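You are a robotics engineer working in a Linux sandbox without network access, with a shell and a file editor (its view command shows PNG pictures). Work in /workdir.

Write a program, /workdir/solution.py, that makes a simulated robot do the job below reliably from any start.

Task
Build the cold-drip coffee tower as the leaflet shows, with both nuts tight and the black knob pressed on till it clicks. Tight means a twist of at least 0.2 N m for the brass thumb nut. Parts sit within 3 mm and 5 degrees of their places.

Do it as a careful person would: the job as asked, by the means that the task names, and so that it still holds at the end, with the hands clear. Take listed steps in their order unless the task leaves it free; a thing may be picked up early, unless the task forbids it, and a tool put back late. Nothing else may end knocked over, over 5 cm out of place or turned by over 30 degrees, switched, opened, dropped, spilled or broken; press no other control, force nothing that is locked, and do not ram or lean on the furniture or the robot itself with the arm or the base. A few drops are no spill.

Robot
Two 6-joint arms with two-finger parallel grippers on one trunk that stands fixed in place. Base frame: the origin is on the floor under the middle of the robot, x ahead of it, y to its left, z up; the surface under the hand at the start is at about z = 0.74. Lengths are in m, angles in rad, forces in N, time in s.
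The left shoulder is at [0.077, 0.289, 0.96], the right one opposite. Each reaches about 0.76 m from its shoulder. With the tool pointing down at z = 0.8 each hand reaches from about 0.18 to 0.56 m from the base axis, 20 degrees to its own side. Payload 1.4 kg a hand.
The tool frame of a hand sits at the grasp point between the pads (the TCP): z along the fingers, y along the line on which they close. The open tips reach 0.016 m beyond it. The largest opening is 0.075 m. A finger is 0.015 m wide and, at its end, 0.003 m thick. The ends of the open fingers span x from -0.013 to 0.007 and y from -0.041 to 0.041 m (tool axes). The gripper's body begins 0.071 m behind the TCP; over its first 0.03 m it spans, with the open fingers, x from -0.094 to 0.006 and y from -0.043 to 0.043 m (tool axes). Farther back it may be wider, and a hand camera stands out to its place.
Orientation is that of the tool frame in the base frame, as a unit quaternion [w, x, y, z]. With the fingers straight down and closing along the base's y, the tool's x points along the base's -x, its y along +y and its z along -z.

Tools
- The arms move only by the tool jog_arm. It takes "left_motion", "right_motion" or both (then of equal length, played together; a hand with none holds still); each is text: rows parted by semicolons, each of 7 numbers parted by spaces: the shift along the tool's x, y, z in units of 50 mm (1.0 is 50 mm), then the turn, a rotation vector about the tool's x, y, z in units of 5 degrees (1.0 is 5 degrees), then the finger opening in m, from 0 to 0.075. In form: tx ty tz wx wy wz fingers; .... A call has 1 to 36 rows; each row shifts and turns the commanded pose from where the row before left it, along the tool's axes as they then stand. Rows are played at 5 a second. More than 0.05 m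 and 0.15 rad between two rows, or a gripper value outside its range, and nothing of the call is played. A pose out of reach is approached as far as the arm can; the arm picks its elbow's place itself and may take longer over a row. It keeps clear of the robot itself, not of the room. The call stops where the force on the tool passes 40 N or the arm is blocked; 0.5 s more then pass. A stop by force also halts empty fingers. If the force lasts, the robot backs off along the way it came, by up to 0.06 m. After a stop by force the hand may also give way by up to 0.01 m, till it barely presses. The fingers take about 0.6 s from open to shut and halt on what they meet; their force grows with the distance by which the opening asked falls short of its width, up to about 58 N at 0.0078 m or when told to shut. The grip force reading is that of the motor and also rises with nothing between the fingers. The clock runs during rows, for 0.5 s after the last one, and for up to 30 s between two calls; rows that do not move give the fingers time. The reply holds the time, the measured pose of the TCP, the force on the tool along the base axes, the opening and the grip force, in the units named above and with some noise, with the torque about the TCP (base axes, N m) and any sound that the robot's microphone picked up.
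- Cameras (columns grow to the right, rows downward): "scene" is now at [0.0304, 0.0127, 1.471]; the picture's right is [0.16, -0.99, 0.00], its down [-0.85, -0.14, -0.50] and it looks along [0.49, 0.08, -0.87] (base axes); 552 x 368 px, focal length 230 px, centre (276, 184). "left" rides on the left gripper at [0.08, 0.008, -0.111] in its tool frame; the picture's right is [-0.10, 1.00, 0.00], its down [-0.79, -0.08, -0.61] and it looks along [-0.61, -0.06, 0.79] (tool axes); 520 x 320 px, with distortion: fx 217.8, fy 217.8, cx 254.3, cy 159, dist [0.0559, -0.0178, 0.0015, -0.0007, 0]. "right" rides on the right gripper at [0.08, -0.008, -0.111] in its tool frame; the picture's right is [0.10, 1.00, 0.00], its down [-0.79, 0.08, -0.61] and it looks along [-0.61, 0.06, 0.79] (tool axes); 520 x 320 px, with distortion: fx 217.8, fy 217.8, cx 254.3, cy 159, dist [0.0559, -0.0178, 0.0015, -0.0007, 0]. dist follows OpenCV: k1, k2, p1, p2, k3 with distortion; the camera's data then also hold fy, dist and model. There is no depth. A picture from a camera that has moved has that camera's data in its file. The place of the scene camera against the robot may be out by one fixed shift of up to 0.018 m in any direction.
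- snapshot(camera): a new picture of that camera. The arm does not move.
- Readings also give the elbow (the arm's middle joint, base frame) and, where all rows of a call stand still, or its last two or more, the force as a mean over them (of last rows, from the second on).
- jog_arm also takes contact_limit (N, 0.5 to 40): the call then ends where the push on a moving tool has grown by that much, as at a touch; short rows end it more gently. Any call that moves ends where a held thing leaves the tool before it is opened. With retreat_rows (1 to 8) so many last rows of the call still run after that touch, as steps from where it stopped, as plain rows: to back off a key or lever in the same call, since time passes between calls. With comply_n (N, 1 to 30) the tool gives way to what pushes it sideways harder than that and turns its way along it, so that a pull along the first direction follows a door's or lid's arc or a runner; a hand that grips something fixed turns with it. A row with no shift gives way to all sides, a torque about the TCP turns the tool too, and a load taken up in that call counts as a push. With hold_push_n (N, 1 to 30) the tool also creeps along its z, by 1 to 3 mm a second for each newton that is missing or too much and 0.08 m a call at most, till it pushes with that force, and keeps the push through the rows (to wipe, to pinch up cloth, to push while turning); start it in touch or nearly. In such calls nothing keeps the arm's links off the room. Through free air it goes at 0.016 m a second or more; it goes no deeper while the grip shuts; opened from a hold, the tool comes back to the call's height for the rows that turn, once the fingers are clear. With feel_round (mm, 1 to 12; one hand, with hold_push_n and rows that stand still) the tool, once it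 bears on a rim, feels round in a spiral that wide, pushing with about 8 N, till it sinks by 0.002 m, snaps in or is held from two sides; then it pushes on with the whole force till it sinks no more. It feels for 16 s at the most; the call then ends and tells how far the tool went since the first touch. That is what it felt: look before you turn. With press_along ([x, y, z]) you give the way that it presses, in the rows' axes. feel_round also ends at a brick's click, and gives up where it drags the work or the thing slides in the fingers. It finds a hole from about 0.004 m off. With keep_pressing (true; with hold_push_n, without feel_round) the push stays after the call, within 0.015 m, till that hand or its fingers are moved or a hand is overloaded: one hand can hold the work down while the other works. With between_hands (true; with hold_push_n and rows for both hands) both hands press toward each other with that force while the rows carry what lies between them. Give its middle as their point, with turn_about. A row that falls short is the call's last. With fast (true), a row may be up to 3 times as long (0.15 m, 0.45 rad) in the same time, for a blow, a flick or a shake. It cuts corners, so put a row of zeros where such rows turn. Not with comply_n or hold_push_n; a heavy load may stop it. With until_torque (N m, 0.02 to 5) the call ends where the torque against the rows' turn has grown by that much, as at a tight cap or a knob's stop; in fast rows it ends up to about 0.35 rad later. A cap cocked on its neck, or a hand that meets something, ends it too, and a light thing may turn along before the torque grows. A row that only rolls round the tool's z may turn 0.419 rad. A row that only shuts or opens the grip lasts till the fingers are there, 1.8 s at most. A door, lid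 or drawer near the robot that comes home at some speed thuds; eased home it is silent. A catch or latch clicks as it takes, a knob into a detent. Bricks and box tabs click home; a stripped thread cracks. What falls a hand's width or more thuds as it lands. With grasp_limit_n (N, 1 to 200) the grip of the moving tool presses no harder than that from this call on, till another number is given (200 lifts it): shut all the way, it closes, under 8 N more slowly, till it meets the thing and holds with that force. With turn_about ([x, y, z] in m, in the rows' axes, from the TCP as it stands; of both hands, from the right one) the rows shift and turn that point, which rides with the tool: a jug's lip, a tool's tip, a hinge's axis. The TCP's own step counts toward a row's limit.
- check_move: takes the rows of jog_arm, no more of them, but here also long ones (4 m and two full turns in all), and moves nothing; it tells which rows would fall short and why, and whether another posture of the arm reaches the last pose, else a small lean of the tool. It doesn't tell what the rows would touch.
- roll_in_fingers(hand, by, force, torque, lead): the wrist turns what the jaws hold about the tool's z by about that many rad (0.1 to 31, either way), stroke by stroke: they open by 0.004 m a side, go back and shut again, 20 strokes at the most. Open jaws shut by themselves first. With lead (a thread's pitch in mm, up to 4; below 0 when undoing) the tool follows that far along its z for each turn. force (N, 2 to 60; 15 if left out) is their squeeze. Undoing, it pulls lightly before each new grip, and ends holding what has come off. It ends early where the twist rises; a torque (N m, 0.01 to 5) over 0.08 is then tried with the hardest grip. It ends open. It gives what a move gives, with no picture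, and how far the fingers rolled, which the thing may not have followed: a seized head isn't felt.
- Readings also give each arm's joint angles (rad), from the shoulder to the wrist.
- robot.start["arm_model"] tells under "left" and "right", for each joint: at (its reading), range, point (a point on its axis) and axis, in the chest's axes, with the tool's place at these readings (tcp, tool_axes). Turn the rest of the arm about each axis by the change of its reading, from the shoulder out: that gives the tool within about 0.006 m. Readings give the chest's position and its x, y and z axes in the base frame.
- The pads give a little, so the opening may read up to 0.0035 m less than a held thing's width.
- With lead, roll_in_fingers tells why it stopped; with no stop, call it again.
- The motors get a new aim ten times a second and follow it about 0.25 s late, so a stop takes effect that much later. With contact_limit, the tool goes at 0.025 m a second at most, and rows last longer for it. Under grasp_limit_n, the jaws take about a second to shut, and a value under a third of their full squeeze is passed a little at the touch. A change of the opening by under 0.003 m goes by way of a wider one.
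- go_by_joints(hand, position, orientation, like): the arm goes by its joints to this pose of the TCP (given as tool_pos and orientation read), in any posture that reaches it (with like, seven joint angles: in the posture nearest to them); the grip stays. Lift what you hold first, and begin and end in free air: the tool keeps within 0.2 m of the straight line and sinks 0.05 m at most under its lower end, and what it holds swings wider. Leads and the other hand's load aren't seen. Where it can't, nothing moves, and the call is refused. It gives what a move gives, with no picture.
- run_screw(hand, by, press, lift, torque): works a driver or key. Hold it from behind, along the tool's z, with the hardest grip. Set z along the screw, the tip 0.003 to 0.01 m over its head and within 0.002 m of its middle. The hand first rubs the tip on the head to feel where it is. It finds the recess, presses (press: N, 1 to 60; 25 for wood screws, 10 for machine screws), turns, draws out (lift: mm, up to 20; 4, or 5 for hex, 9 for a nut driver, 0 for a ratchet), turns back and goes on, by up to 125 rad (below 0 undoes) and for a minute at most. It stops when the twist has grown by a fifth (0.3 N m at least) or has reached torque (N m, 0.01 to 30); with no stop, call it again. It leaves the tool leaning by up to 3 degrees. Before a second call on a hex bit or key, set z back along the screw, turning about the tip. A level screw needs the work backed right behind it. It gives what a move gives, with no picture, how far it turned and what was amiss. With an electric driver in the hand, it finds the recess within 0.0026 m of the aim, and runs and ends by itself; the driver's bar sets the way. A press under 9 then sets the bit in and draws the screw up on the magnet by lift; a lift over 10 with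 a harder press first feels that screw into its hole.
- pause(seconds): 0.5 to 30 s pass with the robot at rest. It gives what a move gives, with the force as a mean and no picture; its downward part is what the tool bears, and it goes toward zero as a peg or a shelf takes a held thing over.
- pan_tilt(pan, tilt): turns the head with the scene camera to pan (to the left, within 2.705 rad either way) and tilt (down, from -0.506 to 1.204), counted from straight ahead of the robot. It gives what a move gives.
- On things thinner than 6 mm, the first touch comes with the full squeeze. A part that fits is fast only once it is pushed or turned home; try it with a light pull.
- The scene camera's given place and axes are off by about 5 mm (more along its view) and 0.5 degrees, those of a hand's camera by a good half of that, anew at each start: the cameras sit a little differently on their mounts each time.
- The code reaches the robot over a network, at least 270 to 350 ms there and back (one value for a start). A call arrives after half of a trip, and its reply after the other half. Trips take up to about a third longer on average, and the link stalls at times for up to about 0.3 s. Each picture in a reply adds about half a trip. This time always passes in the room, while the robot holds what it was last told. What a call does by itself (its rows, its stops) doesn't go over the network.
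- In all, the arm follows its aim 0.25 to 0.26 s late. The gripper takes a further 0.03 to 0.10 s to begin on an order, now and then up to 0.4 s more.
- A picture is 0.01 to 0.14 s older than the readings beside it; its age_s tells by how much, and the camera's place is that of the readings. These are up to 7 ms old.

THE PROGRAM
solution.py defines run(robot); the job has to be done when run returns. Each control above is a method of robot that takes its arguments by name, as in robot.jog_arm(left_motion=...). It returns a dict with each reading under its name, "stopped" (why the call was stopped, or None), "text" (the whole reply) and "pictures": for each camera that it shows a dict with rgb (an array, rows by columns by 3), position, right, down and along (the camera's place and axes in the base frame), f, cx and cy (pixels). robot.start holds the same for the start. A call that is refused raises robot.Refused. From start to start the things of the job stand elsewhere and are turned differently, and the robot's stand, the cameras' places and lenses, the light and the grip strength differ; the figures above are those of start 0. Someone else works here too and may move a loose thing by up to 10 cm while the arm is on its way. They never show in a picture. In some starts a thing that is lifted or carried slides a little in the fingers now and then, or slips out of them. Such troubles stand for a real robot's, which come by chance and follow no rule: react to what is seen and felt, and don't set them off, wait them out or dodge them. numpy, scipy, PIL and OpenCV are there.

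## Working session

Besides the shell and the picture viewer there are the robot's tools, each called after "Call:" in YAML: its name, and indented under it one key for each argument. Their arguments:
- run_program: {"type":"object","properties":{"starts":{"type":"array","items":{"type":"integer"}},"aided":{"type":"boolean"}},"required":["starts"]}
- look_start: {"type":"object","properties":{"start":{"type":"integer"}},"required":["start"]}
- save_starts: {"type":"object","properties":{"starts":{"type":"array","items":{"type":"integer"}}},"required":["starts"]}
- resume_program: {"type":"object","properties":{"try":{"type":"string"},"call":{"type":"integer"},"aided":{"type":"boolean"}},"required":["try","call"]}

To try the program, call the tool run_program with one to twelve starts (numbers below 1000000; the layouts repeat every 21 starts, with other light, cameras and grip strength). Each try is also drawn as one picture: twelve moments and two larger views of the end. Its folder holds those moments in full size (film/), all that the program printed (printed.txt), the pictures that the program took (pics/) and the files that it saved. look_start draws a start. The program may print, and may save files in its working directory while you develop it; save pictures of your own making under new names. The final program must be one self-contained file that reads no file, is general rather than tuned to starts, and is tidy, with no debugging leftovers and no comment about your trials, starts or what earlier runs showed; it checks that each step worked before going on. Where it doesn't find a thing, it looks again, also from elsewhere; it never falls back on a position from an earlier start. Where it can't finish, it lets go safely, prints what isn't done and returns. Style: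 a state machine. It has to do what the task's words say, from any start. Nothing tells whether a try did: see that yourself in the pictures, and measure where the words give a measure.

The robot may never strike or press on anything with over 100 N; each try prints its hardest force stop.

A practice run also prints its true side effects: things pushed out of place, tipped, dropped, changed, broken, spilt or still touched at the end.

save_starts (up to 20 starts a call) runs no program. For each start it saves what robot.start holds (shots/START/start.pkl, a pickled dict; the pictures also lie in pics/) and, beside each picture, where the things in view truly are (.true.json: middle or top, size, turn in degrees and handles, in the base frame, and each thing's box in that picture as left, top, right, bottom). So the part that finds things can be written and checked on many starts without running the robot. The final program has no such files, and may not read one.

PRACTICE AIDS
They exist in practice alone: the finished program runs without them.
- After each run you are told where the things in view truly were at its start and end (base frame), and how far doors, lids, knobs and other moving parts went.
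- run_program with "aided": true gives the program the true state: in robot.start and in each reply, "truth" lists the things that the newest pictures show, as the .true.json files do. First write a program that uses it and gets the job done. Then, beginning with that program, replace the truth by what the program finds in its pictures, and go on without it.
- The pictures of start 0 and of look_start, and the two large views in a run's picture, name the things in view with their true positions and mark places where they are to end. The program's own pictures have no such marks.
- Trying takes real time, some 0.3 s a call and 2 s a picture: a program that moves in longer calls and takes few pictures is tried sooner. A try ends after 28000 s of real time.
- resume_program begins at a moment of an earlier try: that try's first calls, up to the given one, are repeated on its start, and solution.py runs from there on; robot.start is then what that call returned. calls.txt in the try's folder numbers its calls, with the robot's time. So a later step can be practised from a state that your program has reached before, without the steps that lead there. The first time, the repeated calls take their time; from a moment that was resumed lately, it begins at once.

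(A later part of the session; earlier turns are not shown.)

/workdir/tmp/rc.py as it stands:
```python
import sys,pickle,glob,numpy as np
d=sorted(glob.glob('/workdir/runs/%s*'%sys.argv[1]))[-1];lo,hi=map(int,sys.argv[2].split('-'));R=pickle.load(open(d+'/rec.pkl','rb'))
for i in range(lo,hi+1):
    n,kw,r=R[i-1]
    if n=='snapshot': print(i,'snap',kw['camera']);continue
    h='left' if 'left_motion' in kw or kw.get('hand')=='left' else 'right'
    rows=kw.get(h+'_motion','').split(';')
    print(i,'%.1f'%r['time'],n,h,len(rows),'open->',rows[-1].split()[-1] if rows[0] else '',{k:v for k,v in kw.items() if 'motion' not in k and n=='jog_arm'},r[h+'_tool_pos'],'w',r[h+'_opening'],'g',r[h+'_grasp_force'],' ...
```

View /workdir/tmp/a.png

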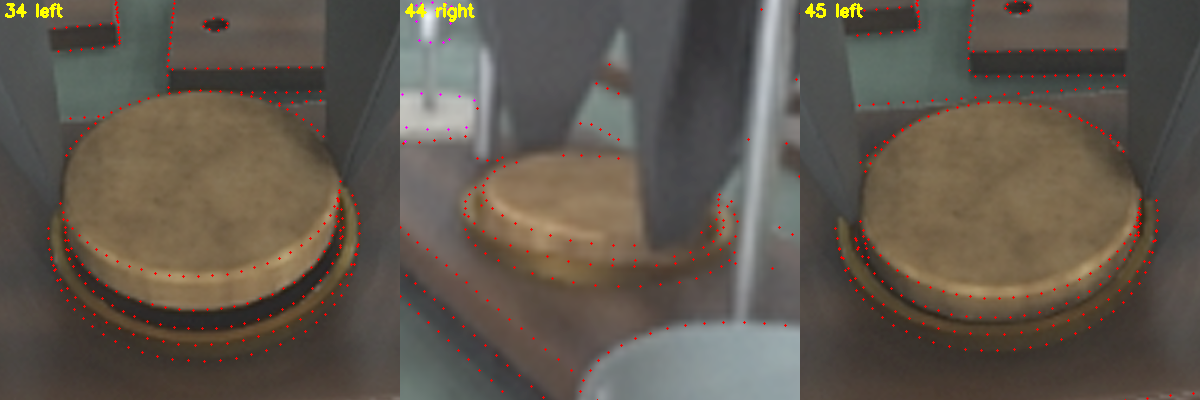

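```bash
cd /workdir; for s in 47 60 63; do echo == $s; cat runs/031_start$s/printed.txt | cut -c1-110; done; sed -n 19,125p runs/031_start47/log.txt | cut -c1-140
```

```text
== 47
Setback in state release: the right arm is held back
Setback in state revisit: the right arm is held back
Setback in state revisit: the right arm is held back
Setback in state revisit: the right arm is held back
Setback in state revisit: the right arm is held back
Setback in state revisit: the right arm is held back
Setback in state revisit: the right arm is held back
cork mat: seated at 156 s, 2.5 mm and 2.2 degrees from its place
Setback in state peck: the carafe does not go in
carafe: seated at 423 s, 1.4 mm and 0.3 degrees from its place
funnel lid: seated at 509 s, 1.1 mm and 0.8 degrees from its place
lower pillar 1: seated at 584 s, 1.0 mm and 1.5 degrees from its place
carafe: seated at 640 s, 1.1 mm and 0.3 degrees from its place
lower pillar 2: seated at 716 s, 1.2 mm and 2.4 degrees from its place
lower shelf: seated at 793 s, 0.9 mm and 0.3 degrees from its place
lower collar: seated at 868 s, 1.1 mm and 1.1 degrees from its place
amber cylinder: seated at 942 s, 1.7 mm and 0.7 degrees from its place
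amber cylinder: seated at 974 s, 1.6 mm and 0.6 degrees from its place
filter disc: seated at 1041 s, 1.0 mm and 0.6 degrees from its place
drip dish: seated at 1118 s, 1.3 mm and 0.6 degrees from its place
upper pillar 1: seated at 1242 s, 1.0 mm and 0.5 degrees from its place
upper pillar 2: seated at 1341 s, 0.3 mm and 0.3 degrees from its place
upper shelf: seated at 1413 s, 1.3 mm and 1.0 degrees from its place
Setback in state wind: the right hand has lost its hold
Setback in state wind: the right hand has lost its hold
Setback in state wind: the right hand has lost its hold
Setback in state wind: the right hand has lost its hold
nut 1: the twist grew from 0.00 to 0.51 N m; the wrist reads 0.51 N m
nut 1: seated at 1993 s, 0.8 mm and 0.5 degrees from its place
nut 2: the twist grew from 0.03 to 0.39 N m; the wrist reads 0.36 N m
nut 2: seated at 2360 s, 0.5 mm and 0.1 degrees from its place
upper collar: seated at 2492 s, 0.6 mm and 0.8 degrees from its place
water flask: seated at 2562 s, 0.2 mm and 0.1 degrees from its place
Setback in state check: the needle does not sit right
Setback in state check: the needle does not sit right
Setback in state check: the needle does not sit right
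needle: seated at 2760 s, 2.1 mm and 1.3 degrees from its place
wooden lid: seated at 2842 s, 1.4 mm and 0.4 degrees from its place
knob: clicked
knob: seated at 2912 s, 1.2 mm and 0.4 degrees from its place
The tower is built, both nuts are tight and the knob is pressed home.
== 60
Setback in state peck: the cork mat does not go in
Setback in state peck: the cork mat does not go in
cork mat: seated at 512 s, 0.2 mm and 0.8 degrees from its place
Setback in state check: the carafe does not sit right
carafe: seated at 630 s, 2.1 mm and 0.3 degrees from its place
Setback in state revisit: the right arm is held back
carafe: seated at 683 s, 0.8 mm and 0.4 degrees from its place
funnel lid: seated at 767 s, 0.5 mm and 0.5 degrees from its place
lower pillar 1: seated at 846 s, 2.2 mm and 1.6 degrees from its place
lower pillar 2: seated at 916 s, 0.4 mm and 1.9 degrees from its place
lower shelf: seated at 993 s, 0.8 mm and 0.2 degrees from its place
lower collar: seated at 1083 s, 1.0 mm and 1.4 degrees from its place
amber cylinder: seated at 1148 s, 0.7 mm and 0.2 degrees from its place
filter disc: seated at 1216 s, 1.4 mm and 0.7 degrees from its place
drip dish: seated at 1288 s, 1.5 mm and 0.4 degrees from its place
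upper pillar 1: seated at 1358 s, 0.5 mm and 0.3 degrees from its place
upper pillar 2: seated at 1438 s, 1.3 mm and 0.4 degrees from its place
upper shelf: seated at 1535 s, 0.4 mm and 0.0 degrees from its place
nut 1: the twist grew from 0.00 to 0.49 N m; the wrist reads 0.34 N m
nut 1: seated at 1909 s, 1.3 mm and 0.2 degrees from its place
nut 2: the twist grew from 0.00 to 0.40 N m; the wrist reads 0.50 N m
nut 2: seated at 2386 s, 1.5 mm and 0.6 degrees from its place
upper collar: seated at 2454 s, 1.0 mm and 0.7 degrees from its place
water flask: seated at 2524 s, 0.7 mm and 0.5 degrees from its place
needle: seated at 2604 s, 1.5 mm and 0.5 degrees from its place
wooden lid: seated at 2687 s, 2.1 mm and 0.4 degrees from its place
knob: clicked
knob: seated at 2762 s, 1.3 mm and 0.9 degrees from its place
The tower is built, both nuts are tight and the knob is pressed home.
== 63
cork mat: seated at 98 s, 0.4 mm and 0.6 degrees from its place
carafe: seated at 182 s, 0.6 mm and 0.1 degrees from its place
funnel lid: seated at 255 s, 0.9 mm and 3.3 degrees from its place
lower pillar 1: seated at 403 s, 0.6 mm and 0.8 degrees from its place
lower pillar 2: seated at 485 s, 0.7 mm and 1.3 degrees from its place
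lower shelf: seated at 572 s, 0.9 mm and 0.5 degrees from its place
lower collar: seated at 664 s, 0.7 mm and 0.6 degrees from its place
amber cylinder: seated at 744 s, 1.7 mm and 0.5 degrees from its place
amber cylinder: seated at 758 s, 0.9 mm and 0.5 degrees from its place
filter disc: seated at 842 s, 1.0 mm and 1.2 degrees from its place
drip dish: seated at 906 s, 1.3 mm and 0.5 degrees from its place
upper pillar 1: seated at 979 s, 1.8 mm and 0.7 degrees from its place
upper pillar 2: seated at 1048 s, 2.4 mm and 0.9 degrees from its place
upper shelf: seated at 1124 s, 0.9 mm and 0.2 degrees from its place
Setback in state wind: the right hand has lost its hold
nut 1: the twist grew from 0.00 to 0.53 N m; the wrist reads 0.62 N m
nut 1: seated at 1600 s, 0.6 mm and 0.3 degrees from its place
nut 2: the twist grew from 0.11 to 0.57 N m; the wrist reads 0.36 N m
nut 2: seated at 1999 s, 1.3 mm and 0.3 degrees from its place
upper collar: seated at 2058 s, 1.0 mm and 1.8 degrees from its place
water flask: seated at 2150 s, 0.7 mm and 0.1 degrees from its place
needle: seated at 2222 s, 1.3 mm and 0.1 degrees from its place
wooden lid: seated at 2282 s, 1.5 mm and 0.7 degrees from its place
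knob: clicked
knob: seated at 2357 s, 1.7 mm and 0.5 degrees from its place
The tower is built, both nuts are tight and the knob is pressed home.
15 29 PLAN cork mat right 50 0.69 3.75 48 -1 0
23 49 approach 0.67
24 53 grasp miss [ 0.1 -1.  -2.4]
25 55 grasp miss [0.  0.2 0.8]
26 57 width 58.00 19.5
27 59 suit 6.91 0 -0.54
31 72 amiss flask 0.35
31 72 MOVED flask [ 1.2 -0.3 -0. ] 0.69
31 72 carry 0.59 [-22.7  -0.3  89.9] [ 5.1 -0.2 20.3] 1.09
31 72 suit 5.23 0.50 -0.62
35 81 align 0.69 [ 0.3  1.5 10.9] 0.51 [ 0.  13.3  0.  -5.9  3.7  0. ] [0.5 0.2 0.2]
36 84 align 0.69 [-0.   1.7 11.3] 0.47 [ 0.  14.6  0.  -7.7  5.6  0. ] [0.5 0.3 0.4]
37 86 align 0.69 [ 1.6  1.7 12.6] 0.97 [ 0.  14.6  0.  -1.5 -2.9  0. ] [0.5 0.4 0.5]
38 88 align 0.69 [ 1.4  1.8 12.5] 0.96 [ 0.  15.   0.  -2.3 -1.   0. ] [0.6 0.4 0.5]
39 90 enter [-0.8 -1.4 -3. ] [ 0.1 -0.2  2.2]
40 92 press [ 1.  -1.6 -3.7] [-1.   0.6  4.6]
43 96 release 63.00 60.80
44 98 SETBACK release the right arm is held back 
49 106 SETBACK revisit the right arm is held back 
54 113 SETBACK revisit the right arm is held back 
59 120 SETBACK revisit the right arm is held back 
64 127 SETBACK revisit the right arm is held back 
69 134 SETBACK revisit the right arm is held back 
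74 142 SETBACK revisit the right arm is held back 
82 156 amiss base 0.44
82 156 find base 0.21 0.12 0.11 [427.4  78.7 740. ] 0.00
82 156 revisit 0.59 [ 1.7 -1.8  0.5] 2.21
84 156 amiss base 0.42
84 156 find base 0.20 0.12 0.12 [426.2  79.  740. ] 0.00
84 156 CHECK cork mat 0.61 [-1.8 -1.7  0.5] 2.23 0.42
84 156 PLAN carafe left 60 0.56 1.93 -48 -1 0
95 192 amiss lid 0.28
95 192 MOVED lid [-1.6 -5.1  0. ] 0.58
95 192 amiss carafe 0.33
95 192 MOVED carafe [ 5.6 -5.7  0.1] 0.57
95 192 approach 0.57
95 192 PLAN carafe left 60 0.55 1.92 -48 -1 0
104 207 approach 0.60
105 212 grasp miss [-0.5 -0.9 -2.9]
106 213 grasp miss [-0.5 -0.5  0.2]
107 216 width 56.50 16.8
108 218 suit 1.64 1 -0.62
113 230 amiss base 0.39
113 230 MOVED base [-7.  -5.7 -0. ] 0.78
113 230 carry 0.55 [-7.6  6.2 21.1] [36.4  0.1 21.9] 0.56
113 230 suit 3.36 0.50 -1.39
117 238 align 0.54 [ 1.2 -0.1  5.3] 0.45 [ 0.  16.2  0.  -9.1 -4.   0. ] [0.5 0.2 0.2]
118 241 align 0.54 [ 1.7 -1.5  6.7] 0.86 [ 0.  19.   0.  -6.1  0.6  0. ] [0.5 0.3 0.6]
119 243 align 0.54 [ 2.2 -1.3  6.9] 0.91 [ 0.  18.6  0.  -4.1 -1.8  0. ] [0.5 0.3 0.6]
120 244 align 0.54 [ 2.6 -1.3  7.3] 0.97 [ 0.  18.5  0.  -1.9 -3.8  0. ] [0.5 0.3 0.6]
121 246 align 0.54 [ 2.2 -2.1  7.1] 1.07 [ 0.  18.7  0.  -2.3  1.3  0. ] [0.6 0.3 0.6]
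122 248 enter [ 2.1 -1.6  3.5] [-1.7  0.3  4.3]
123 250 press [ 2.4 -1.4  3.5] [-0.2  0.4  3.5]
124 252 press [ 2.3 -0.7  3.2] [0.  0.6 4.7]
128 256 align 0.54 [ 1.2 -0.6  6. ] 0.49 [  0.   18.9   0.  -10.5  -1.3   0. ] [0.5 0.2 0.2]
129 260 align 0.54 [ 2.1 -1.7  7.8] 0.92 [ 0.  21.8  0.  -6.6  0.3  0. ] [0.5 0.3 0.5]
130 261 align 0.54 [ 2.1 -1.6  6.4] 0.92 [ 0.  16.7  0.  -2.  -0.4  0. ] [0.5 0.3 0.3]
131 263 enter [ 2.1 -0.8  3.3] [-0.7  0.6  2.9]
132 265 press [ 1.8 -0.3  3. ] [-0.6  0.   2.4]
133 267 press [ 1.9 -0.4  2.9] [-0.9 -0.3  6.1]
138 275 align 0.55 [ 0.6 -1.   5.3] 0.34 [  0.   18.4   0.  -13.8  -1.    0. ] [0.5 0.2 0.2]
139 278 align 0.55 [ 1.6 -2.3  7.2] 0.79 [ 0.  21.2  0.  -8.8  1.2  0. ] [0.5 0.3 0.5]
140 280 align 0.55 [ 1.2 -1.9  4.4] 0.64 [ 0.  12.5  0.  -4.1  1.2  0. ] [0.5 0.3 0.3]
141 282 align 0.55 [ 1.2 -2.3  4.6] 0.68 [ 0.  13.   0.  -3.5  2.5  0. ] [0.6 0.3 0.3]
142 283 align 0.55 [ 1.7 -2.7  5. ] 0.86 [ 0.  12.7  0.  -0.1  2.6  0. ] [0.6 0.3 0.4]
143 286 enter [ 2.8 -2.   3.1] [-2.4  0.5  3.6]
144 287 press [ 3.3 -1.1  3.2] [-1.1 -2.1  2. ]
145 289 press [ 3.  -1.2  3. ] [ 1.3 -0.5  3.5]
149 293 align 0.51 [ 1.  -0.3  4.2] 0.23 [ 0.  14.6  0.  -9.6  5.   0. ] [0.5 0.2 0.2]
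150 296 align 0.51 [ 1.9 -1.3  5.8] 0.51 [ 0.  17.2  0.  -5.8  6.   0. ] [0.5 0.3 0.4]
151 298 align 0.51 [ 2.8 -1.5  6.7] 0.80 [ 0.  17.2  0.  -0.8  3.6  0. ] [0.5 0.3 0.5]
152 300 align 0.51 [ 2.8 -1.5  6.7] 0.80 [ 0.  17.4  0.  -1.1  3.4  0. ] [0.5 0.3 0.5]
153 302 align 0.51 [ 3.3 -0.3  7.2] 0.81 [ 0.  18.2  0.  -1.9 -3.7  0. ] [0.6 0.3 0.5]
154 303 align 0.51 [ 3.3 -0.5  7.2] 0.81 [ 0.  18.2  0.  -1.7 -2.8  0. ] [0.6 0.4 0.6]
155 305 align 0.51 [ 3.3 -0.6  7.2] 0.83 [ 0.  18.2  0.  -1.3 -2.3  0. ] [0.6 0.4 0.6]
156 307 enter [2.8 0.3 3.3] [-2.7  0.7  3.5]
157 309 press [2.7 1.  3. ] [ 0.  -0.5  3.5]
158 311 press [2.3 0.6 2.8] [ 0.3 -0.5  5.2]
163 318 align 0.52 [0.2 0.2 3.8] 0.46 [ 0.   9.2  0.  -1.4 -8.6  0. ] [0.5 0.2 0.2]
164 322 align 0.52 [0.1 0.1 4.3] 0.57 [ 0.  11.3  0.  -3.4 -7.4  0. ] [0.6 0.3 0.5]
165 324 align 0.52 [ 0.3 -0.8  4.9] 0.60 [ 0.  12.6  0.  -2.1 -3.9  0. ] [0.6 0.3 0.5]
166 325 align 0.52 [ 0.2 -0.9  4.9] 0.62 [ 0.  12.6  0.  -2.1 -3.5  0. ] [0.6 0.3 0.5]
167 327 align 0.52 [ 0.1 -1.3  4.9] 0.75 [ 0.  12.7  0.  -2.  -1.3  0. ] [0.6 0.3 0.5]
168 329 enter [ 0.5 -1.2  3.8] [-2.2  0.6  2.7]
169 331 press [ 1.7 -1.6  3.6] [ 0.4 -0.1  2.4]
170 333 press [ 2.2 -0.8  2.8] [-1.4 -0.3  4.8]
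174 337 align 0.52 [ 0.9 -1.5  5. ] 0.38 [  0.   21.    0.  -21.1   4.5   0. ] [0.5 0.1 0.2]
175 340 align 0.52 [ 2.6 -3.4  4.6] 0.72 [ 0.  12.8  0.  -2.   6.8  0. ] [0.5 0.3 0.3]
176 342 align 0.52 [ 2.8 -2.8  4.9] 0.66 [ 0.  13.3  0.  -2.5  3.6  0. ] [0.5 0.3 0.3]
177 344 align 0.52 [ 2.9 -2.7  5. ] 0.65 [ 0.  13.6  0.  -2.4  2.9  0. ] [0.5 0.3 0.3]
178 346 align 0.52 [ 2.9 -2.6  5.1] 0.64 [ 0.  13.8  0.  -2.9  2.4  0. ] [0.5 0.3 0.3]
179 347 align 0.52 [ 3.1 -2.7  5.2] 0.70 [ 0.  13.8  0.  -2.   1.8  0. ] [0.5 0.3 0.4]
180 350 enter [ 4.2 -1.8  3.2] [-2.3  0.5  4.6]
181 352 press [ 3.1 -1.5  3.1] [ 1.5 -0.7 -0.4]
182 354 press [ 2.5 -0.9  2.4] [ 2.2 -0.5  3.9]
187 360 align 0.52 [-1.  -0.4  3.8] 0.38 [  0.   14.6   0.  -10.5  12.4   0. ] [0.5 0.2 0.2]
188 364 align 0.52 [ 2.1 -1.2  7.4] 0.88 [ 0.  17.8  0.   2.8  4.9  0. ] [0.6 0.3 0.5]
189 365 align 0.52 [ 2.1 -0.2  7.6] 0.85 [ 0.  18.9  0.  -0.   0.6  0. ] [0.6 0.3 0.5]
190 368 enter [2.6 0.8 3.4] [-2.6  0.9  3.8]
191 370 press [3.2 1.1 3. ] [-2.3  0.3  2.1]
192 372 press [2.7 0.8 2.7] [ 0.7 -0.5  3.7]
192 372 SETBACK peck the carafe does not go in 
195 376 suit 3.51 0.50 -1.57
199 381 carry 0.54 [-4.9  2.2  9.9] [42.7  0.1 14.9] 1.04
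199 381 suit 4.09 1 -1.56
203 388 align 0.61 [-0.9  0.7  3.5] 0.41 [  0.   16.4   0.  -20.5  -0.1   0. ] [0.3 0.1 0.2]
204 392 align 0.61 [ 2.4 -2.6  7.4] 0.87 [ 0.  19.   0.  -1.   3.5  0. ] [0.4 0.3 0.4]
```

```bash
cd /workdir; sed -n 126,150p runs/031_start47/log.txt | cut -c1-140; python3 tmp/rc.py 031_start47 39-50; echo; grep -n "" runs/031_start60/log.txt | sed -n 19,60p | cut -c1-130; echo ...; awk '$2>400 && $2<690' runs/031_start60/log.txt | cut -c1-130
```

```text
205 394 align 0.61 [ 2.6 -1.8  7.7] 0.86 [ 0.  19.8  0.  -2.1 -1.1  0. ] [0.4 0.3 0.5]
206 395 align 0.61 [ 1.6 -1.   5. ] 0.47 [ 0.  13.3  0.  -3.  -1.   0. ] [0.4 0.3 0.3]
207 397 align 0.61 [ 1.9 -0.6  5. ] 0.48 [ 0.  12.8  0.  -1.6 -4.1  0. ] [0.4 0.3 0.3]
208 399 align 0.61 [ 1.9 -1.   5. ] 0.52 [ 0.  12.3  0.  -0.4 -2.1  0. ] [0.4 0.3 0.4]
209 401 enter [1.5 0.4 1.2] [-1.8  1.2  3.1]
210 402 press [ 1.6 -0.9  1.2] [0.2 0.2 2.9]
212 402 centre [ 2.6 -0.7  0.4]
213 406 centre [ 1.5 -0.   1.2]
214 408 centre [ 0.4 -0.3  1.4]
217 413 release 59.00 58.00
223 423 CHECK carafe 0.54 [-1.1 -0.7  0.3] 0.26 0.67
223 423 PLAN funnel lid left 30 0.18 2.30 -12 -2 0
231 445 approach 0.48
232 449 grasp miss [-1.8 -0.4 -2.5]
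233 451 grasp miss [-0.3  0.2 -1.4]
234 452 grasp miss [-0.5  0.1 -1.3]
235 454 grasp miss [-0.1  0.1 -0.4]
236 456 width 57.30 18.2
237 459 suit 5.12 1 -1.76
241 472 carry 0.68 [ -3.4  -0.1 101.9] [ 8.8 -0.  19.6] 0.47
241 472 suit 5.19 0.50 -1.69
245 482 align 0.56 [-0.2  0.1  9.5] 0.13 [ 0.   9.8  0.  -5.9 -0.1  0. ] [0.3 0.2 0.2]
246 485 align 0.56 [ 2.3 -1.8 10.9] 0.64 [ 0.  11.1  0.   5.9  1.4  0. ] [0.4 0.2 0.3]
247 487 align 0.56 [ 0.2 -0.3 10.1] 0.16 [ 0.  10.9  0.  -4.1  0.9  0. ] [0.4 0.3 0.3]
248 489 align 0.56 [ 2.  -1.5 10.8] 0.54 [ 0.  11.2  0.   4.1  1.4  0. ] [0.4 0.3 0.3]
39 89.8 jog_arm right 6 open-> 0.000000 {} [0.4162, 0.1028, 0.7837] w 0.058 g 20.0 F [0.1, -0.2, 2.2] T [-0.06, 0.03, 0.02]  
40 91.7 jog_arm right 5 open-> 0.000000 {} [0.4181, 0.1023, 0.783] w 0.058 g 19.9 F [-1.0, 0.6, 4.6] T [-0.18, -0.03, -0.05]  
41 93.2 jog_arm right 2 open-> 0.063000 {} [0.4191, 0.1029, 0.7848] w 0.0608 g 0.1 F [-1.7, -0.3, 0.4] T [0.24, -0.28, 0.03]  
42 94.5 jog_arm right 2 open-> 0.063000 {} [0.419, 0.1029, 0.7848] w 0.0608 g 0.1 F [-1.5, -0.4, -0.1] T [0.12, -0.27, -0.07]  
43 95.8 jog_arm right 2 open-> 0.063000 {} [0.419, 0.1029, 0.7848] w 0.0608 g 0.1 F [-0.9, -0.9, 1.1] T [0.1, -0.24, -0.05]  
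44 98.2 jog_arm right 8 open-> 0.063000 {} [0.4141, 0.1028, 0.7865] w 0.0608 g 0.0 F [2.1, 2.0, -4.5] T [-0.07, 0.16, 0.0]  
45 99.3 go_by_joints left 1 open->  {} [0.4703, 0.2672, 0.9168] w 0.0749 g 0.0 F [-0.4, 0.2, 0.0] T [-0.04, 0.03, -0.01]  
46 100.4 go_by_joints right 1 open->  {} [0.4134, 0.103, 0.7855] w 0.0608 g 0.0 F [1.5, 1.6, -0.5] T [-0.26, 0.23, -0.04]  
47 snap left
48 snap right
49 105.5 jog_arm right 8 open-> 0.063000 {} [0.4133, 0.1004, 0.7875] w 0.061 g 0.1 F [0.5, 1.8, -4.8] T [0.11, -0.02, -0.1]  
50 106.5 go_by_joints left 1 open->  {} [0.4703, 0.2672, 0.9168] w 0.0749 g 0.1 F [-0.8, -0.3, -0.1] T [-0.03, 0.0, -0.02]  

19:15 30 PLAN cork mat left -20 0.44 1.47 -96 90 0
20:23 53 approach 0.50
21:24 56 grasp miss [-0.2  1.2 -2.5]
22:25 58 grasp miss [-0.2  0.2 -0.6]
23:26 60 width 58.00 16.5
24:27 63 suit 1.98 1 90.27
25:32 84 carry 0.84 [-1.1  3.9 25. ] [ 0.4 -0.  19. ] 0.74
26:32 84 suit 2.00 1 90.09
27:35 88 align 0.87 [1.2 1.3 9.6] 0.66 [ 0.  13.4  0.  -7.3 -9.7  0. ] [0.2 0.2 0.3]
28:36 92 align 0.87 [ 0.7  1.  10.1] 0.53 [ 0.  13.9  0.  -9.6 -6.8  0. ] [0.7 0.3 0.7]
29:37 94 align 0.87 [ 1.4 -0.  10.8] 0.26 [ 0.  14.2  0.  -5.9 -1.6  0. ] [0.7 0.3 0.7]
30:38 95 align 0.87 [ 1.9 -0.3 10.8] 0.38 [ 0.  13.8  0.  -3.2 -0.4  0. ] [0.7 0.4 0.7]
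31:39 97 align 0.87 [ 1.9 -0.6 10.9] 0.44 [ 0.  13.6  0.  -2.4  0.9  0. ] [0.6 0.4 0.7]
32:40 99 enter [-1.1 -0.3  0.3] [-1.3  1.2  3. ]
33:41 101 press [-1.   0.1 -0.4] [-1.   0.3  6. ]
34:42 103 press [-1.5  0.  -1.2] [-0.4  1.4  9.6]
35:46 107 align 0.85 [ 2.6 -0.6 11.3] 0.26 [ 0.  14.5  0.  -0.5  0.2  0. ] [0.2 0.2 0.4]
36:47 111 enter [-1.6 -0.8  0.5] [-3.2  1.5  4.1]
37:48 113 press [-1.8 -0.4 -0.1] [0.3 0.8 6.9]
38:49 115 press [-2.2 -1.3 -0.3] [-0.2  1.2 11.1]
39:54 123 suit 1.98 0.50 90.11
40:57 126 amiss collar 0.35
41:57 126 find collar 0.35 0.25 0.25 [503.9 282.2 740. ] 0.00
42:57 126 align 0.84 [1.6 0.1 8.5] 0.12 [ 0.  10.1  0.  -2.8 -7.4  0. ] [0.1 0.2 0.2]
43:58 130 align 0.84 [ 2.9 -1.  10.6] 0.52 [ 0.  13.5  0.   1.  -2.5  0. ] [0.5 0.3 0.5]
44:59 133 enter [ 0.1 -0.8  0.2] [-2.4  0.6  2.9]
45:60 135 press [ 0.3 -0.6 -0.2] [-2.2  0.6  6.7]
46:61 136 press [ 0.1 -0.5 -0.8] [-1.3  1.3  8.7]
47:65 140 align 0.83 [ 1.4 -0.1  8.2] 0.32 [ 0.   6.1  0.  -1.2  5.5  0. ] [0.2 0.2 0.3]
48:66 144 align 0.83 [0.9 0.1 8.1] 0.56 [ 0.   6.1  0.  -3.8  5.1  0. ] [0.7 0.3 0.7]
49:67 146 align 0.83 [ 0.9 -0.1  8.2] 0.55 [ 0.   6.   0.  -3.3  6.4  0. ] [0.7 0.3 0.7]
50:68 148 align 0.83 [2.2 1.2 7.5] 1.08 [ 0.   6.4  0.   0.5 -3.1  0. ] [0.7 0.4 0.7]
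51:69 149 align 0.83 [2.1 0.2 8.3] 0.63 [0.  7.  0.  0.6 3.1 0. ] [0.7 0.4 0.7]
52:70 151 align 0.83 [ 1.9 -0.2  8.5] 0.71 [0.  6.6 0.  0.5 5.8 0. ] [0.7 0.4 0.7]
53:71 153 align 0.83 [ 1.9 -0.   8.2] 0.88 [0.  6.3 0.  0.7 4.4 0. ] [0.7 0.4 0.7]
54:72 154 align 0.83 [2.1 0.2 7.9] 1.11 [0.  6.  0.  1.3 2.8 0. ] [0.7 0.4 0.7]
55:74 158 enter [ 0.5  0.6 -0.4] [-3.2  0.6  4.2]
56:75 160 press [ 0.8 -0.1  0.3] [-0.8  1.4  6.4]
57:76 162 press [ 0.4 -0.3 -1.2] [-0.4  4.1 13. ]
58:81 170 align 0.85 [2.1 1.7 9.6] 0.29 [  0.   14.8   0.    1.2 -16.7   0. ] [0.2 0.2 0.4]
59:82 174 align 0.85 [ 0.8 -0.9 11.8] 1.00 [ 0.  15.8  0.  -2.7  0.8  0. ] [0.7 0.3 0.7]
60:83 176 align 0.85 [ 2.5 -1.1 11.9] 0.99 [ 0.  15.9  0.   4.9 -0.1  0. ] [0.7 0.4 0.7]
...
203 402 align 0.86 [ 1.7 -3.3  2.7] 0.99 [ 0.  11.5  0.   5.2  5.9  0. ] [0.5 0.5 0.5]
204 404 align 0.86 [ 2.2 -0.   4.7] 0.65 [ 0.  11.8  0.  -5.1 -9.   0. ] [0.5 0.6 0.6]
205 406 align 0.86 [ 2.1 -2.6  3.3] 0.84 [ 0.  12.   0.   3.3  1.4  0. ] [0.5 0.6 0.6]
206 407 align 0.86 [ 2.2 -2.4  3.4] 0.85 [ 0.  11.9  0.   3.2  0.2  0. ] [0.5 0.6 0.6]
207 409 align 0.86 [ 2.1 -2.5  3.4] 0.85 [ 0.  12.2  0.   3.   1.   0. ] [0.5 0.6 0.5]
208 411 align 0.86 [ 2.1 -2.6  3.4] 0.87 [ 0.  12.3  0.   2.9  1.4  0. ] [0.4 0.5 0.5]
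209 412 align 0.86 [ 1.1 -2.2  3.9] 0.55 [ 0.  12.9  0.  -1.6  4.2  0. ] [0.5 0.6 0.6]
211 416 enter [1.3 1.6 1.5] [-0.2  0.5  4.4]
212 418 press [0.2 0.2 0.8] [-0.3  0.6  4.4]
213 420 release 75.00 75.20
216 422 PLAN cork mat right 40 0.15 4.02 48 90 0
224 446 approach 0.48
225 450 grasp miss [ 0.3  0.3 -2.6]
226 452 grasp miss [0.4 0.9 0.4]
227 454 width 57.90 17.3
228 457 suit 9.20 0.50 90.07
232 468 carry 0.74 [  2.3 -34.7 119.2] [ 5.7  0.1 18.5] 1.59
232 468 suit 10.62 0 90.05
236 480 align 0.67 [ 0.1  0.7 11. ] 1.43 [ 0.  11.5  0.  -6.5  2.8  0. ] [0.2 0.4 0.2]
237 484 align 0.67 [ 0.5  1.4 12.9] 1.55 [ 0.  14.7  0.  -5.7  4.2  0. ] [0.4 0.5 0.8]
238 485 align 0.67 [ 0.5  1.6 12.7] 1.55 [ 0.  14.1  0.  -4.8  5.5  0. ] [0.4 0.5 0.8]
239 487 align 0.67 [ 0.5  1.7 12.8] 1.56 [ 0.  14.1  0.  -4.6  6.   0. ] [0.4 0.5 0.8]
240 489 align 0.67 [ 0.7  1.8 12.8] 1.70 [ 0.  14.   0.  -3.7  5.4  0. ] [0.4 0.5 0.8]
241 490 align 0.67 [ 1.1  1.5 12.8] 1.70 [ 0.  14.2  0.  -3.3  2.9  0. ] [0.4 0.5 0.8]
242 492 align 0.67 [ 1.4  1.1 12.7] 1.69 [ 0.  14.3  0.  -3.8  0.3  0. ] [0.5 0.5 0.9]
243 494 align 0.67 [ 1.6  1.  12.7] 1.71 [ 0.  14.4  0.  -3.6 -1.   0. ] [0.5 0.5 0.9]
245 498 enter [-0.7 -0.7 -2.7] [-1.6 -1.3  3.5]
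246 499 press [ 0.   1.2 -2.5] [ 0.5 -0.5  4. ]
249 504 release 61.00 60.20
254 512 amiss rack 0.50
254 512 find rack 0.26 0.26 0.23 [601.9 -82.1 740. ] 0.00
254 512 CHECK cork mat 0.85 [-0.   0.  -0.2] 0.80 0.72
254 512 PLAN carafe right 60 0.55 1.95 24 90 0
262 533 approach 0.54
263 537 grasp miss [ 1.3  0.6 -1.9]
264 539 grasp miss [-1.  -0.9 -0.7]
265 542 width 56.70 17.1
266 544 suit 1.79 1 89.88
270 554 carry 0.65 [ -0.2 -13.   17.6] [39.8  0.  24.1] 0.25
270 554 suit 2.86 1 89.90
274 561 align 0.66 [-1.5  0.6  3.4] 0.63 [ 0.   6.7  0.  -7.3  7.9  0. ] [0.2 0.3 0.2]
275 565 align 0.66 [-1.  -0.6  3.9] 0.67 [  0.    9.9   0.  -13.7   0.5   0. ] [0.4 0.4 0.7]
276 566 align 0.66 [ 0.6 -0.1  4.9] 0.55 [ 0.  10.9  0.  -8.  -2.4  0. ] [0.4 0.5 0.7]
277 568 align 0.66 [2.1 1.1 6.1] 0.77 [ 0.  10.9  0.   1.2 -1.4  0. ] [0.5 0.5 0.7]
278 570 enter [-0.1  0.6  0.3] [-1.1 -0.2  1. ]
279 572 press [ 1.5 -0.8  0.8] [ 1.9  1.  -0.2]
281 572 centre [1.4 1.2 0.5]
282 576 centre [0.3 1.5 1.9]
283 578 centre [-0.9  0.7  1.8]
284 579 centre [-0.9  0.7  1.6]
285 581 centre [ 0.5 -0.4  1.8]
286 583 release 59.00 58.50
290 590 CHECK carafe 0.67 [ 2.2 -1.8  0.6] 0.76 0.67
290 590 SETBACK check the carafe does not sit right 
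296 598 revisit 0.72 [ 2.3 -2.3  0.8] 0.43
298 606 grasp miss [-1.  -1.4 -3.6]
299 608 grasp miss [-1.2 -0.6 -2.6]
300 610 grasp miss [-1.  -0.2 -2.3]
301 611 grasp miss [ 0.1 -0.1 -0.2]
302 614 width 56.70 16.9
304 614 centre [ 3.1 -1.6  0.5]
305 617 centre [ 1.8 -2.2  0.9]
306 619 centre [0.2 0.5 1.3]
308 622 release 74.00 73.70
312 630 CHECK carafe 0.69 [1.  1.8 0.4] 0.31 0.71
312 630 STRAYED carafe [ 1.1  1.9 28. ]
317 642 revisit 0.72 [1.  2.1 0.5] 0.92
319 649 SETBACK revisit the right arm is held back 
327 658 revisit 0.69 [0.9 1.7 0.5] 0.36
329 665 grasp miss [0.8 1.2 1.3]
330 667 grasp miss [0.9 0.7 0.8]
331 668 width 56.60 18.6
333 668 centre [0.3 1.7 0.3]
334 672 centre [-0.3  1.3  0.8]
335 674 centre [ 0.4 -0.5  0.8]
336 676 release 62.00 62.20
340 683 CHECK carafe 0.66 [0.6 0.1 0.5] 0.40 0.68
340 683 PLAN funnel lid right 40 0.12 2.45 48 90 0
```

```bash
cd /workdir; sed -n 110,355p src/i_plan.py
```

```text
class Plan:
    """A job with the take that serves it, and the tool's headings where it takes the part and where it leaves it.

    The tool makes up for a share (righting) of the part's tilt in the fingers, and can swing both ways by sweep.
    """

    def __init__(self, job, take, take_yaw, leave_yaw, sweep, take_cost, cost):
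        self.job, self.body, self.hand, self.pitch, self.hold = job, take.body, take.hand, take.pitch, take.hold
        self.take_yaw, self.leave_yaw, self.sweep, self.take_cost, self.cost = take_yaw, leave_yaw, sweep, take_cost, cost
        self.righting, self.origin = 1, None

    def tool(self, frame, yaw):
        return frame @ Pose(R=turn(2, yaw)) @ self.hold


def least_gap(room, tools, hand, shifts, gap, landing=False):
    """Lessens each gap that is still open to the least one at these shifts of the tool."""
    gap = gap.copy()
    for shift in shifts:
        live = gap > -GRAZE
        if live.any():
            gap[live] = np.minimum(gap[live], room.gap(tools.shifted(shift)[live], hand, landing))
    return gap


def way_out_gap(room, tools, hand, gap):
    """The same for the best of some straight ways up and back from each pose."""
    back, best = np.cross(tools.R[..., 1], -UP), 0 * gap - 1
    for rise in (np.pi / 2, 0.9, 0.1):
        along = np.cos(rise) * back + np.sin(rise) * UP
        wanted = np.where(best < np.minimum(gap, 0.012), gap, -1)
        first = least_gap(room, tools, hand, [0.035 * along, 0.07 * along], wanted)
        out = room.gap(tools.shifted(0.07 * along), hand) >= 0.02 if (first > -GRAZE).any() else False
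        rest = least_gap(room, tools, hand, [0.1 * along, 0.13 * along], np.where(out, -1, first))
        best = np.maximum(best, np.where(out, first, rest))
    return best


def column_costs(room, tools, stages, allowance=0.0, leeway=0.05):
    """For each tool pose, the cost of going straight up and then away; stages are (hand's shape, heights, landing).

    The allowance is taken off each gap, and the joints should keep some leeway from their stops.
    """
    gap, play = np.full(len(tools.p), WIDE), np.ones(len(tools.p))
    for _, heights, _ in stages:
        for height in (min(heights), max(heights)):
            play = np.minimum(play, joint_room(room.world.readings_for(room.hand, tools.shifted(height * UP))))
    gap[play <= JOINT_MARGIN] = -1
    for hand, heights, landing in stages:
        gap = least_gap(room, tools, hand, np.outer(heights, UP), gap, landing)
    gap = way_out_gap(room, tools.shifted(heights[-1] * UP), hand, gap) - allowance
    q = room.world.readings_for(room.hand, tools)
    cost = (0.009 / (np.maximum(gap, 0) + 0.002)) ** 2 + (leeway / np.maximum(play, 0.01)) ** 2
    cost += 0.1 * (q[:, 4] - np.pi / 2) ** 2 + 0.05 * q[:, 5] ** 2 + 0.15 * q[:, 5] ** 4
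    return np.where(gap > 0, cost, np.inf)


def steps_up(height):
    return np.linspace(0, height, int(height / 0.02) + 2)


def holds(frame, grip, pitch):
    """Holds with the headings that they allow: any on an upright part, else along it with the tips off the table."""
    if not lying(frame):
        return [(grip.tool(pitch), YAWS)]
    found = []
    for yaw in np.arctan2(frame.R[1, 2], frame.R[0, 2]) + np.array([0, np.pi]):
        turned = frame @ Pose(R=turn(2, yaw))
        tool = turned @ grip.tool(pitch)
        if tool.R[2, 2] < -0.3:
            tool = tool.shifted(max(TABLE_Z + 0.002 - lowest_tip(tool), 0) * UP)
            found.append((turned.inverse() @ tool, np.array([yaw])))
    return found


def takes(world, body, pitches):
    """The ways in which either hand can take the body."""
    grip, frame, found = GRIPS[body.kind], stance(world.pose(body)), []
    for hand in SIDE:
        room, empty = Room(world, hand, [body], alone=True), Hand(world, hand, grip.opening)
        for pitch in pitches:
            for hold, yaws in holds(frame, grip, pitch):
                tools = frame @ Pose(R=turn(2, yaws)) @ hold
                clear, full = clearing_height(body, frame, tools[0]), Hand(world, hand, grip.width, body, hold.inverse())
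                costs = column_costs(room, tools, [(empty, steps_up(clear), True), (full, [grip.lift], False),
                                                   (empty, [clear], False)])
                if np.isfinite(costs).any():
                    found.append(Take(body, hand, pitch, hold, yaws, costs))
    return found


def leave_costs(world, take, job, seat, yaws):
    """The costs of setting the part down at these headings. Only square to the rods do the fingers slide between them."""
    tools = Pose(seat.p + job.grip.drop * UP, turn(2, yaws)) @ take.hold
    top = max(job.clear + HOVER, clearing_height(take.body, Pose(), take.hold))
    askew = abs(wrap(yaws - seat.yaw - np.pi / 2, np.pi)) > 2 * DEG
    return column_costs(Room(world, take.hand, [take.body], alone=True), tools,
                        [(Hand(world, take.hand, job.grip.release), steps_up(top), True)],
                        np.where(askew, 2 * MM, -GRAZE), 0.14)


def free_sweep(world, take, point, yaws):
    """How far the tool can swing both ways about the vertical through the point, from each heading."""
    tools = Pose(point, turn(2, yaws)) @ take.hold
    q = world.readings_for(take.hand, tools)
    free = (joint_room(q) > 0.15) & (abs(q[:, 4] - np.pi / 2) < 1.15)
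    free &= Room(world, take.hand, alone=True).gap(tools, Hand(world, take.hand, NUT_SPAN), landing=True) > 0.006
    apart = abs(wrap(yaws[:, None] - yaws[~free]))
    return np.maximum(apart.min(1) - (YAWS[1] - YAWS[0]), 0)


def plans(world, job, seat, options):
    """Those of the takes that can also set their part on the seat."""
    found = []
    for take in options:
        if take.body.round:
            best = np.full(len(YAWS), take.costs.argmin())
            starts, costs, ends = take.yaws[best], take.costs[best], wrap(YAWS + seat.yaw)
        else:
            starts, costs = np.tile(take.yaws, 2), np.tile(take.costs, 2)
            ends = starts + wrap(seat.yaw - world.pose(take.body).yaw, np.pi) + np.repeat([0, np.pi], len(take.yaws))
        leave, sweep = leave_costs(world, take, job, seat, ends), 0 * ends
        if job.kind == "nut" and not job.spot:
            sweep = free_sweep(world, take, seat.p + job.entry * UP, ends)
            leave = np.where(sweep > 0.5, leave + 8 / np.maximum(sweep, 0.5), np.inf)
        total = costs + 0.4 * leave + 0.8 * (take.pitch - 0.2) ** 2
        i = total.argmin()
        if np.isfinite(total[i]):
            found.append(Plan(job, take, starts[i], ends[i], sweep[i], costs[i], total[i]))
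    return found


def free_spots(world, body):
    """A few places on the table with much room around them, near the body and within easy reach."""
    X = grid_points(0.004)[::5, ::5].reshape(-1, 3)
    room = world.table.inside(X)
    for _, piece, pose in world.pieces([other for other in world.present() if other is not body]):
        room = np.minimum(room, np.min([piece.distance(pose.inward(X + height * UP)) for height in (0, 0.04)], 0))
    room -= radius_of(body)
    reach = np.min([norm((X - shoulder(hand))[:, :2]) for hand in SIDE], 0)
    merit = np.minimum(room, 0.05) - 0.05 * norm(X - world.pose(body).p) - 0.3 * np.maximum(abs(reach - 0.35) - 0.06, 0)
    merit[(room < 0.015) | (X[:, 0] < 0.27) | (norm(X - world.pose(body).p) < 0.04)] = -1
    spots = []
    while len(spots) < 5 and merit.max() > -1:
        spots.append(X[merit.argmax()])
        merit[norm(X - spots[-1]) < 0.08] = -1
    return [standing(x, y, 0 if body.round else world.pose(body).yaw) for x, y, _ in spots]


def aside_plans(world, body, options, origin=None):
    """For some free spots, the best plan that sets the body upright there; the needle stands in its socket."""
    if body.kind == "needle":
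        spots, entry = [world.pose(rack) @ IN_SOCKET for rack in world.of_kind("rack")], 25
    else:
        spots, entry = free_spots(world, body) + [origin] * bool(origin), 0
    options = sorted(options, key=lambda take: take.costs.min())[:8]
    found = [plans(world, Job(f"{body.kind} aside", body.kind, entry=entry, spot=spot), spot, options) for spot in spots]
    return [min(some, key=lambda plan: plan.cost) for some in found if some]


def blockers(world, body):
    """The fewest loose neighbours that have to go before the body can be taken with ease."""
    def easy():
        return any(take.costs.min() < FAIR for take in takes(world, body, ANY_PITCH))

    def apart(other):
        return norm(world.pose(other).p - world.pose(body).p)

    near = [other for other in world.present() if other.parent is None and other.kind in GRIPS and 0 < apart(other) < 0.17]
    for other in near:
        other.known = False
    needed = []
    if easy():
        for other in sorted(near, key=apart, reverse=True):
            other.known = True
            if not easy():
                other.known = False
                needed.append(other)
    for other in near:
        other.known = True
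    return needed[::-1]


def best_plan(world, job, seat, parts, failed):
    """The cheapest plan for the job; where the part is hard to take, one that first sets it or a neighbour aside."""
    def direct(body):
        return plans(world, job, seat, takes(world, body, job.grip.pitches))

    def cost(plan):
        alike = [other for other in failed if (other.body, other.hand) == (plan.body, plan.hand)]
        return plan.cost + sum(3 / (1 + ((plan.pitch - other.pitch) / 0.2) ** 2) for other in alike)

    def hard():
        return not any(plan.take_cost < FAIR for plan in found)

    found = [plan for body in parts for plan in direct(body)]
    for body in parts if hard() else ():
        for plan in aside_plans(world, body, takes(world, body, ANY_PITCH)):
            saved = world.save()
            body.parent, body.pose = None, plan.job.spot
            plan.cost += 2 + min((onward.cost for onward in direct(body)), default=np.inf)
            world.restore(saved)
            found += [plan] * bool(np.isfinite(plan.cost))
    for other in blockers(world, parts[0]) if hard() else ():
        clearing = [plan for plan in aside_plans(world, other, takes(world, other, ANY_PITCH))
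                    if plan.take_cost < FAIR and norm(plan.job.spot.p - world.pose(parts[0]).p) > 0.13]
        if clearing:
            return min(clearing, key=cost)
    return min(found, key=cost, default=None)


def lookout(world, hand, tool):
    """A free pose well above this one, from which the hand's camera sees what is about."""
    back = np.cross(tool.R[:, 1], -UP)
    poses = tool.shifted(np.array([length * (np.cos(rise) * back + np.sin(rise) * UP)
                                   for length in (0.09, 0.07, 0.12, 0.05, 0.03, 0) for rise in (1.57, 1.1, 0.6)]))
    return poses[np.minimum(Room(world, hand).gap(poses, Hand(world, hand, OPEN)), 0.015).argmax()]


def watching_poses(world, hand, points, worker_ways, elsewhere):
    """Poses from which this hand's camera sees the points from the side, clear of the other hand's work, best first."""
    worker = OTHER[hand]
    target, lens = points.mean(0), world.mount(hand)
    distance, pitch, yaw = (a.ravel() for a in np.meshgrid((0.25, 0.3, 0.36, 0.44), np.arange(10, 71, 15) * DEG, YAWS[::2]))
    sight = aim(yaw, pitch + 30 * DEG)[..., 2]
    tools = Pose(target - distance[:, None] * sight - aim(yaw, pitch) @ lens.p, aim(yaw, pitch))
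    own = unit((target - (worker_ways[0] @ world.mount(worker)).p)[:2])
    merit = (0.1 + (sight[:, 0] * own[1] - sight[:, 1] * own[0]) ** 2) / distance ** 1.5
    if elsewhere:
        merit *= np.minimum(norm((tools @ lens).p - world.camera_pose(hand).p) / 0.2, 1) ** 3
    now, ahead = world.posture(), []
    for tool in worker_ways:
        world.set_posture({worker: (world.readings_for(worker, tool), world.arms[worker].opening)})
        ahead.append(world.robot_pieces(worker))
    world.set_posture(now)
    room = Room(world, hand, extra=sum(ahead, []))
    merit *= np.minimum(tools.p[:, 2], (tools @ lens).p[:, 2]) > TABLE_Z + 0.115
    merit[merit > 0] *= room.gap(tools[merit > 0], Hand(world, hand, OPEN)) > 0.022
    covers = ahead[0] + world.pieces([body for body in world.present() if body.parent != worker])
    best = [i for i in np.argsort(-merit)[:25] if merit[i] > 0]
    for i in best:
        eye = (tools[i] @ lens).p
        merit[i] *= 0.05 + 1 - hidden(points + 0.035 * unit(eye - points), eye, covers).mean()
    return [tools[i] for i in sorted(best, key=lambda i: -merit[i])]
```

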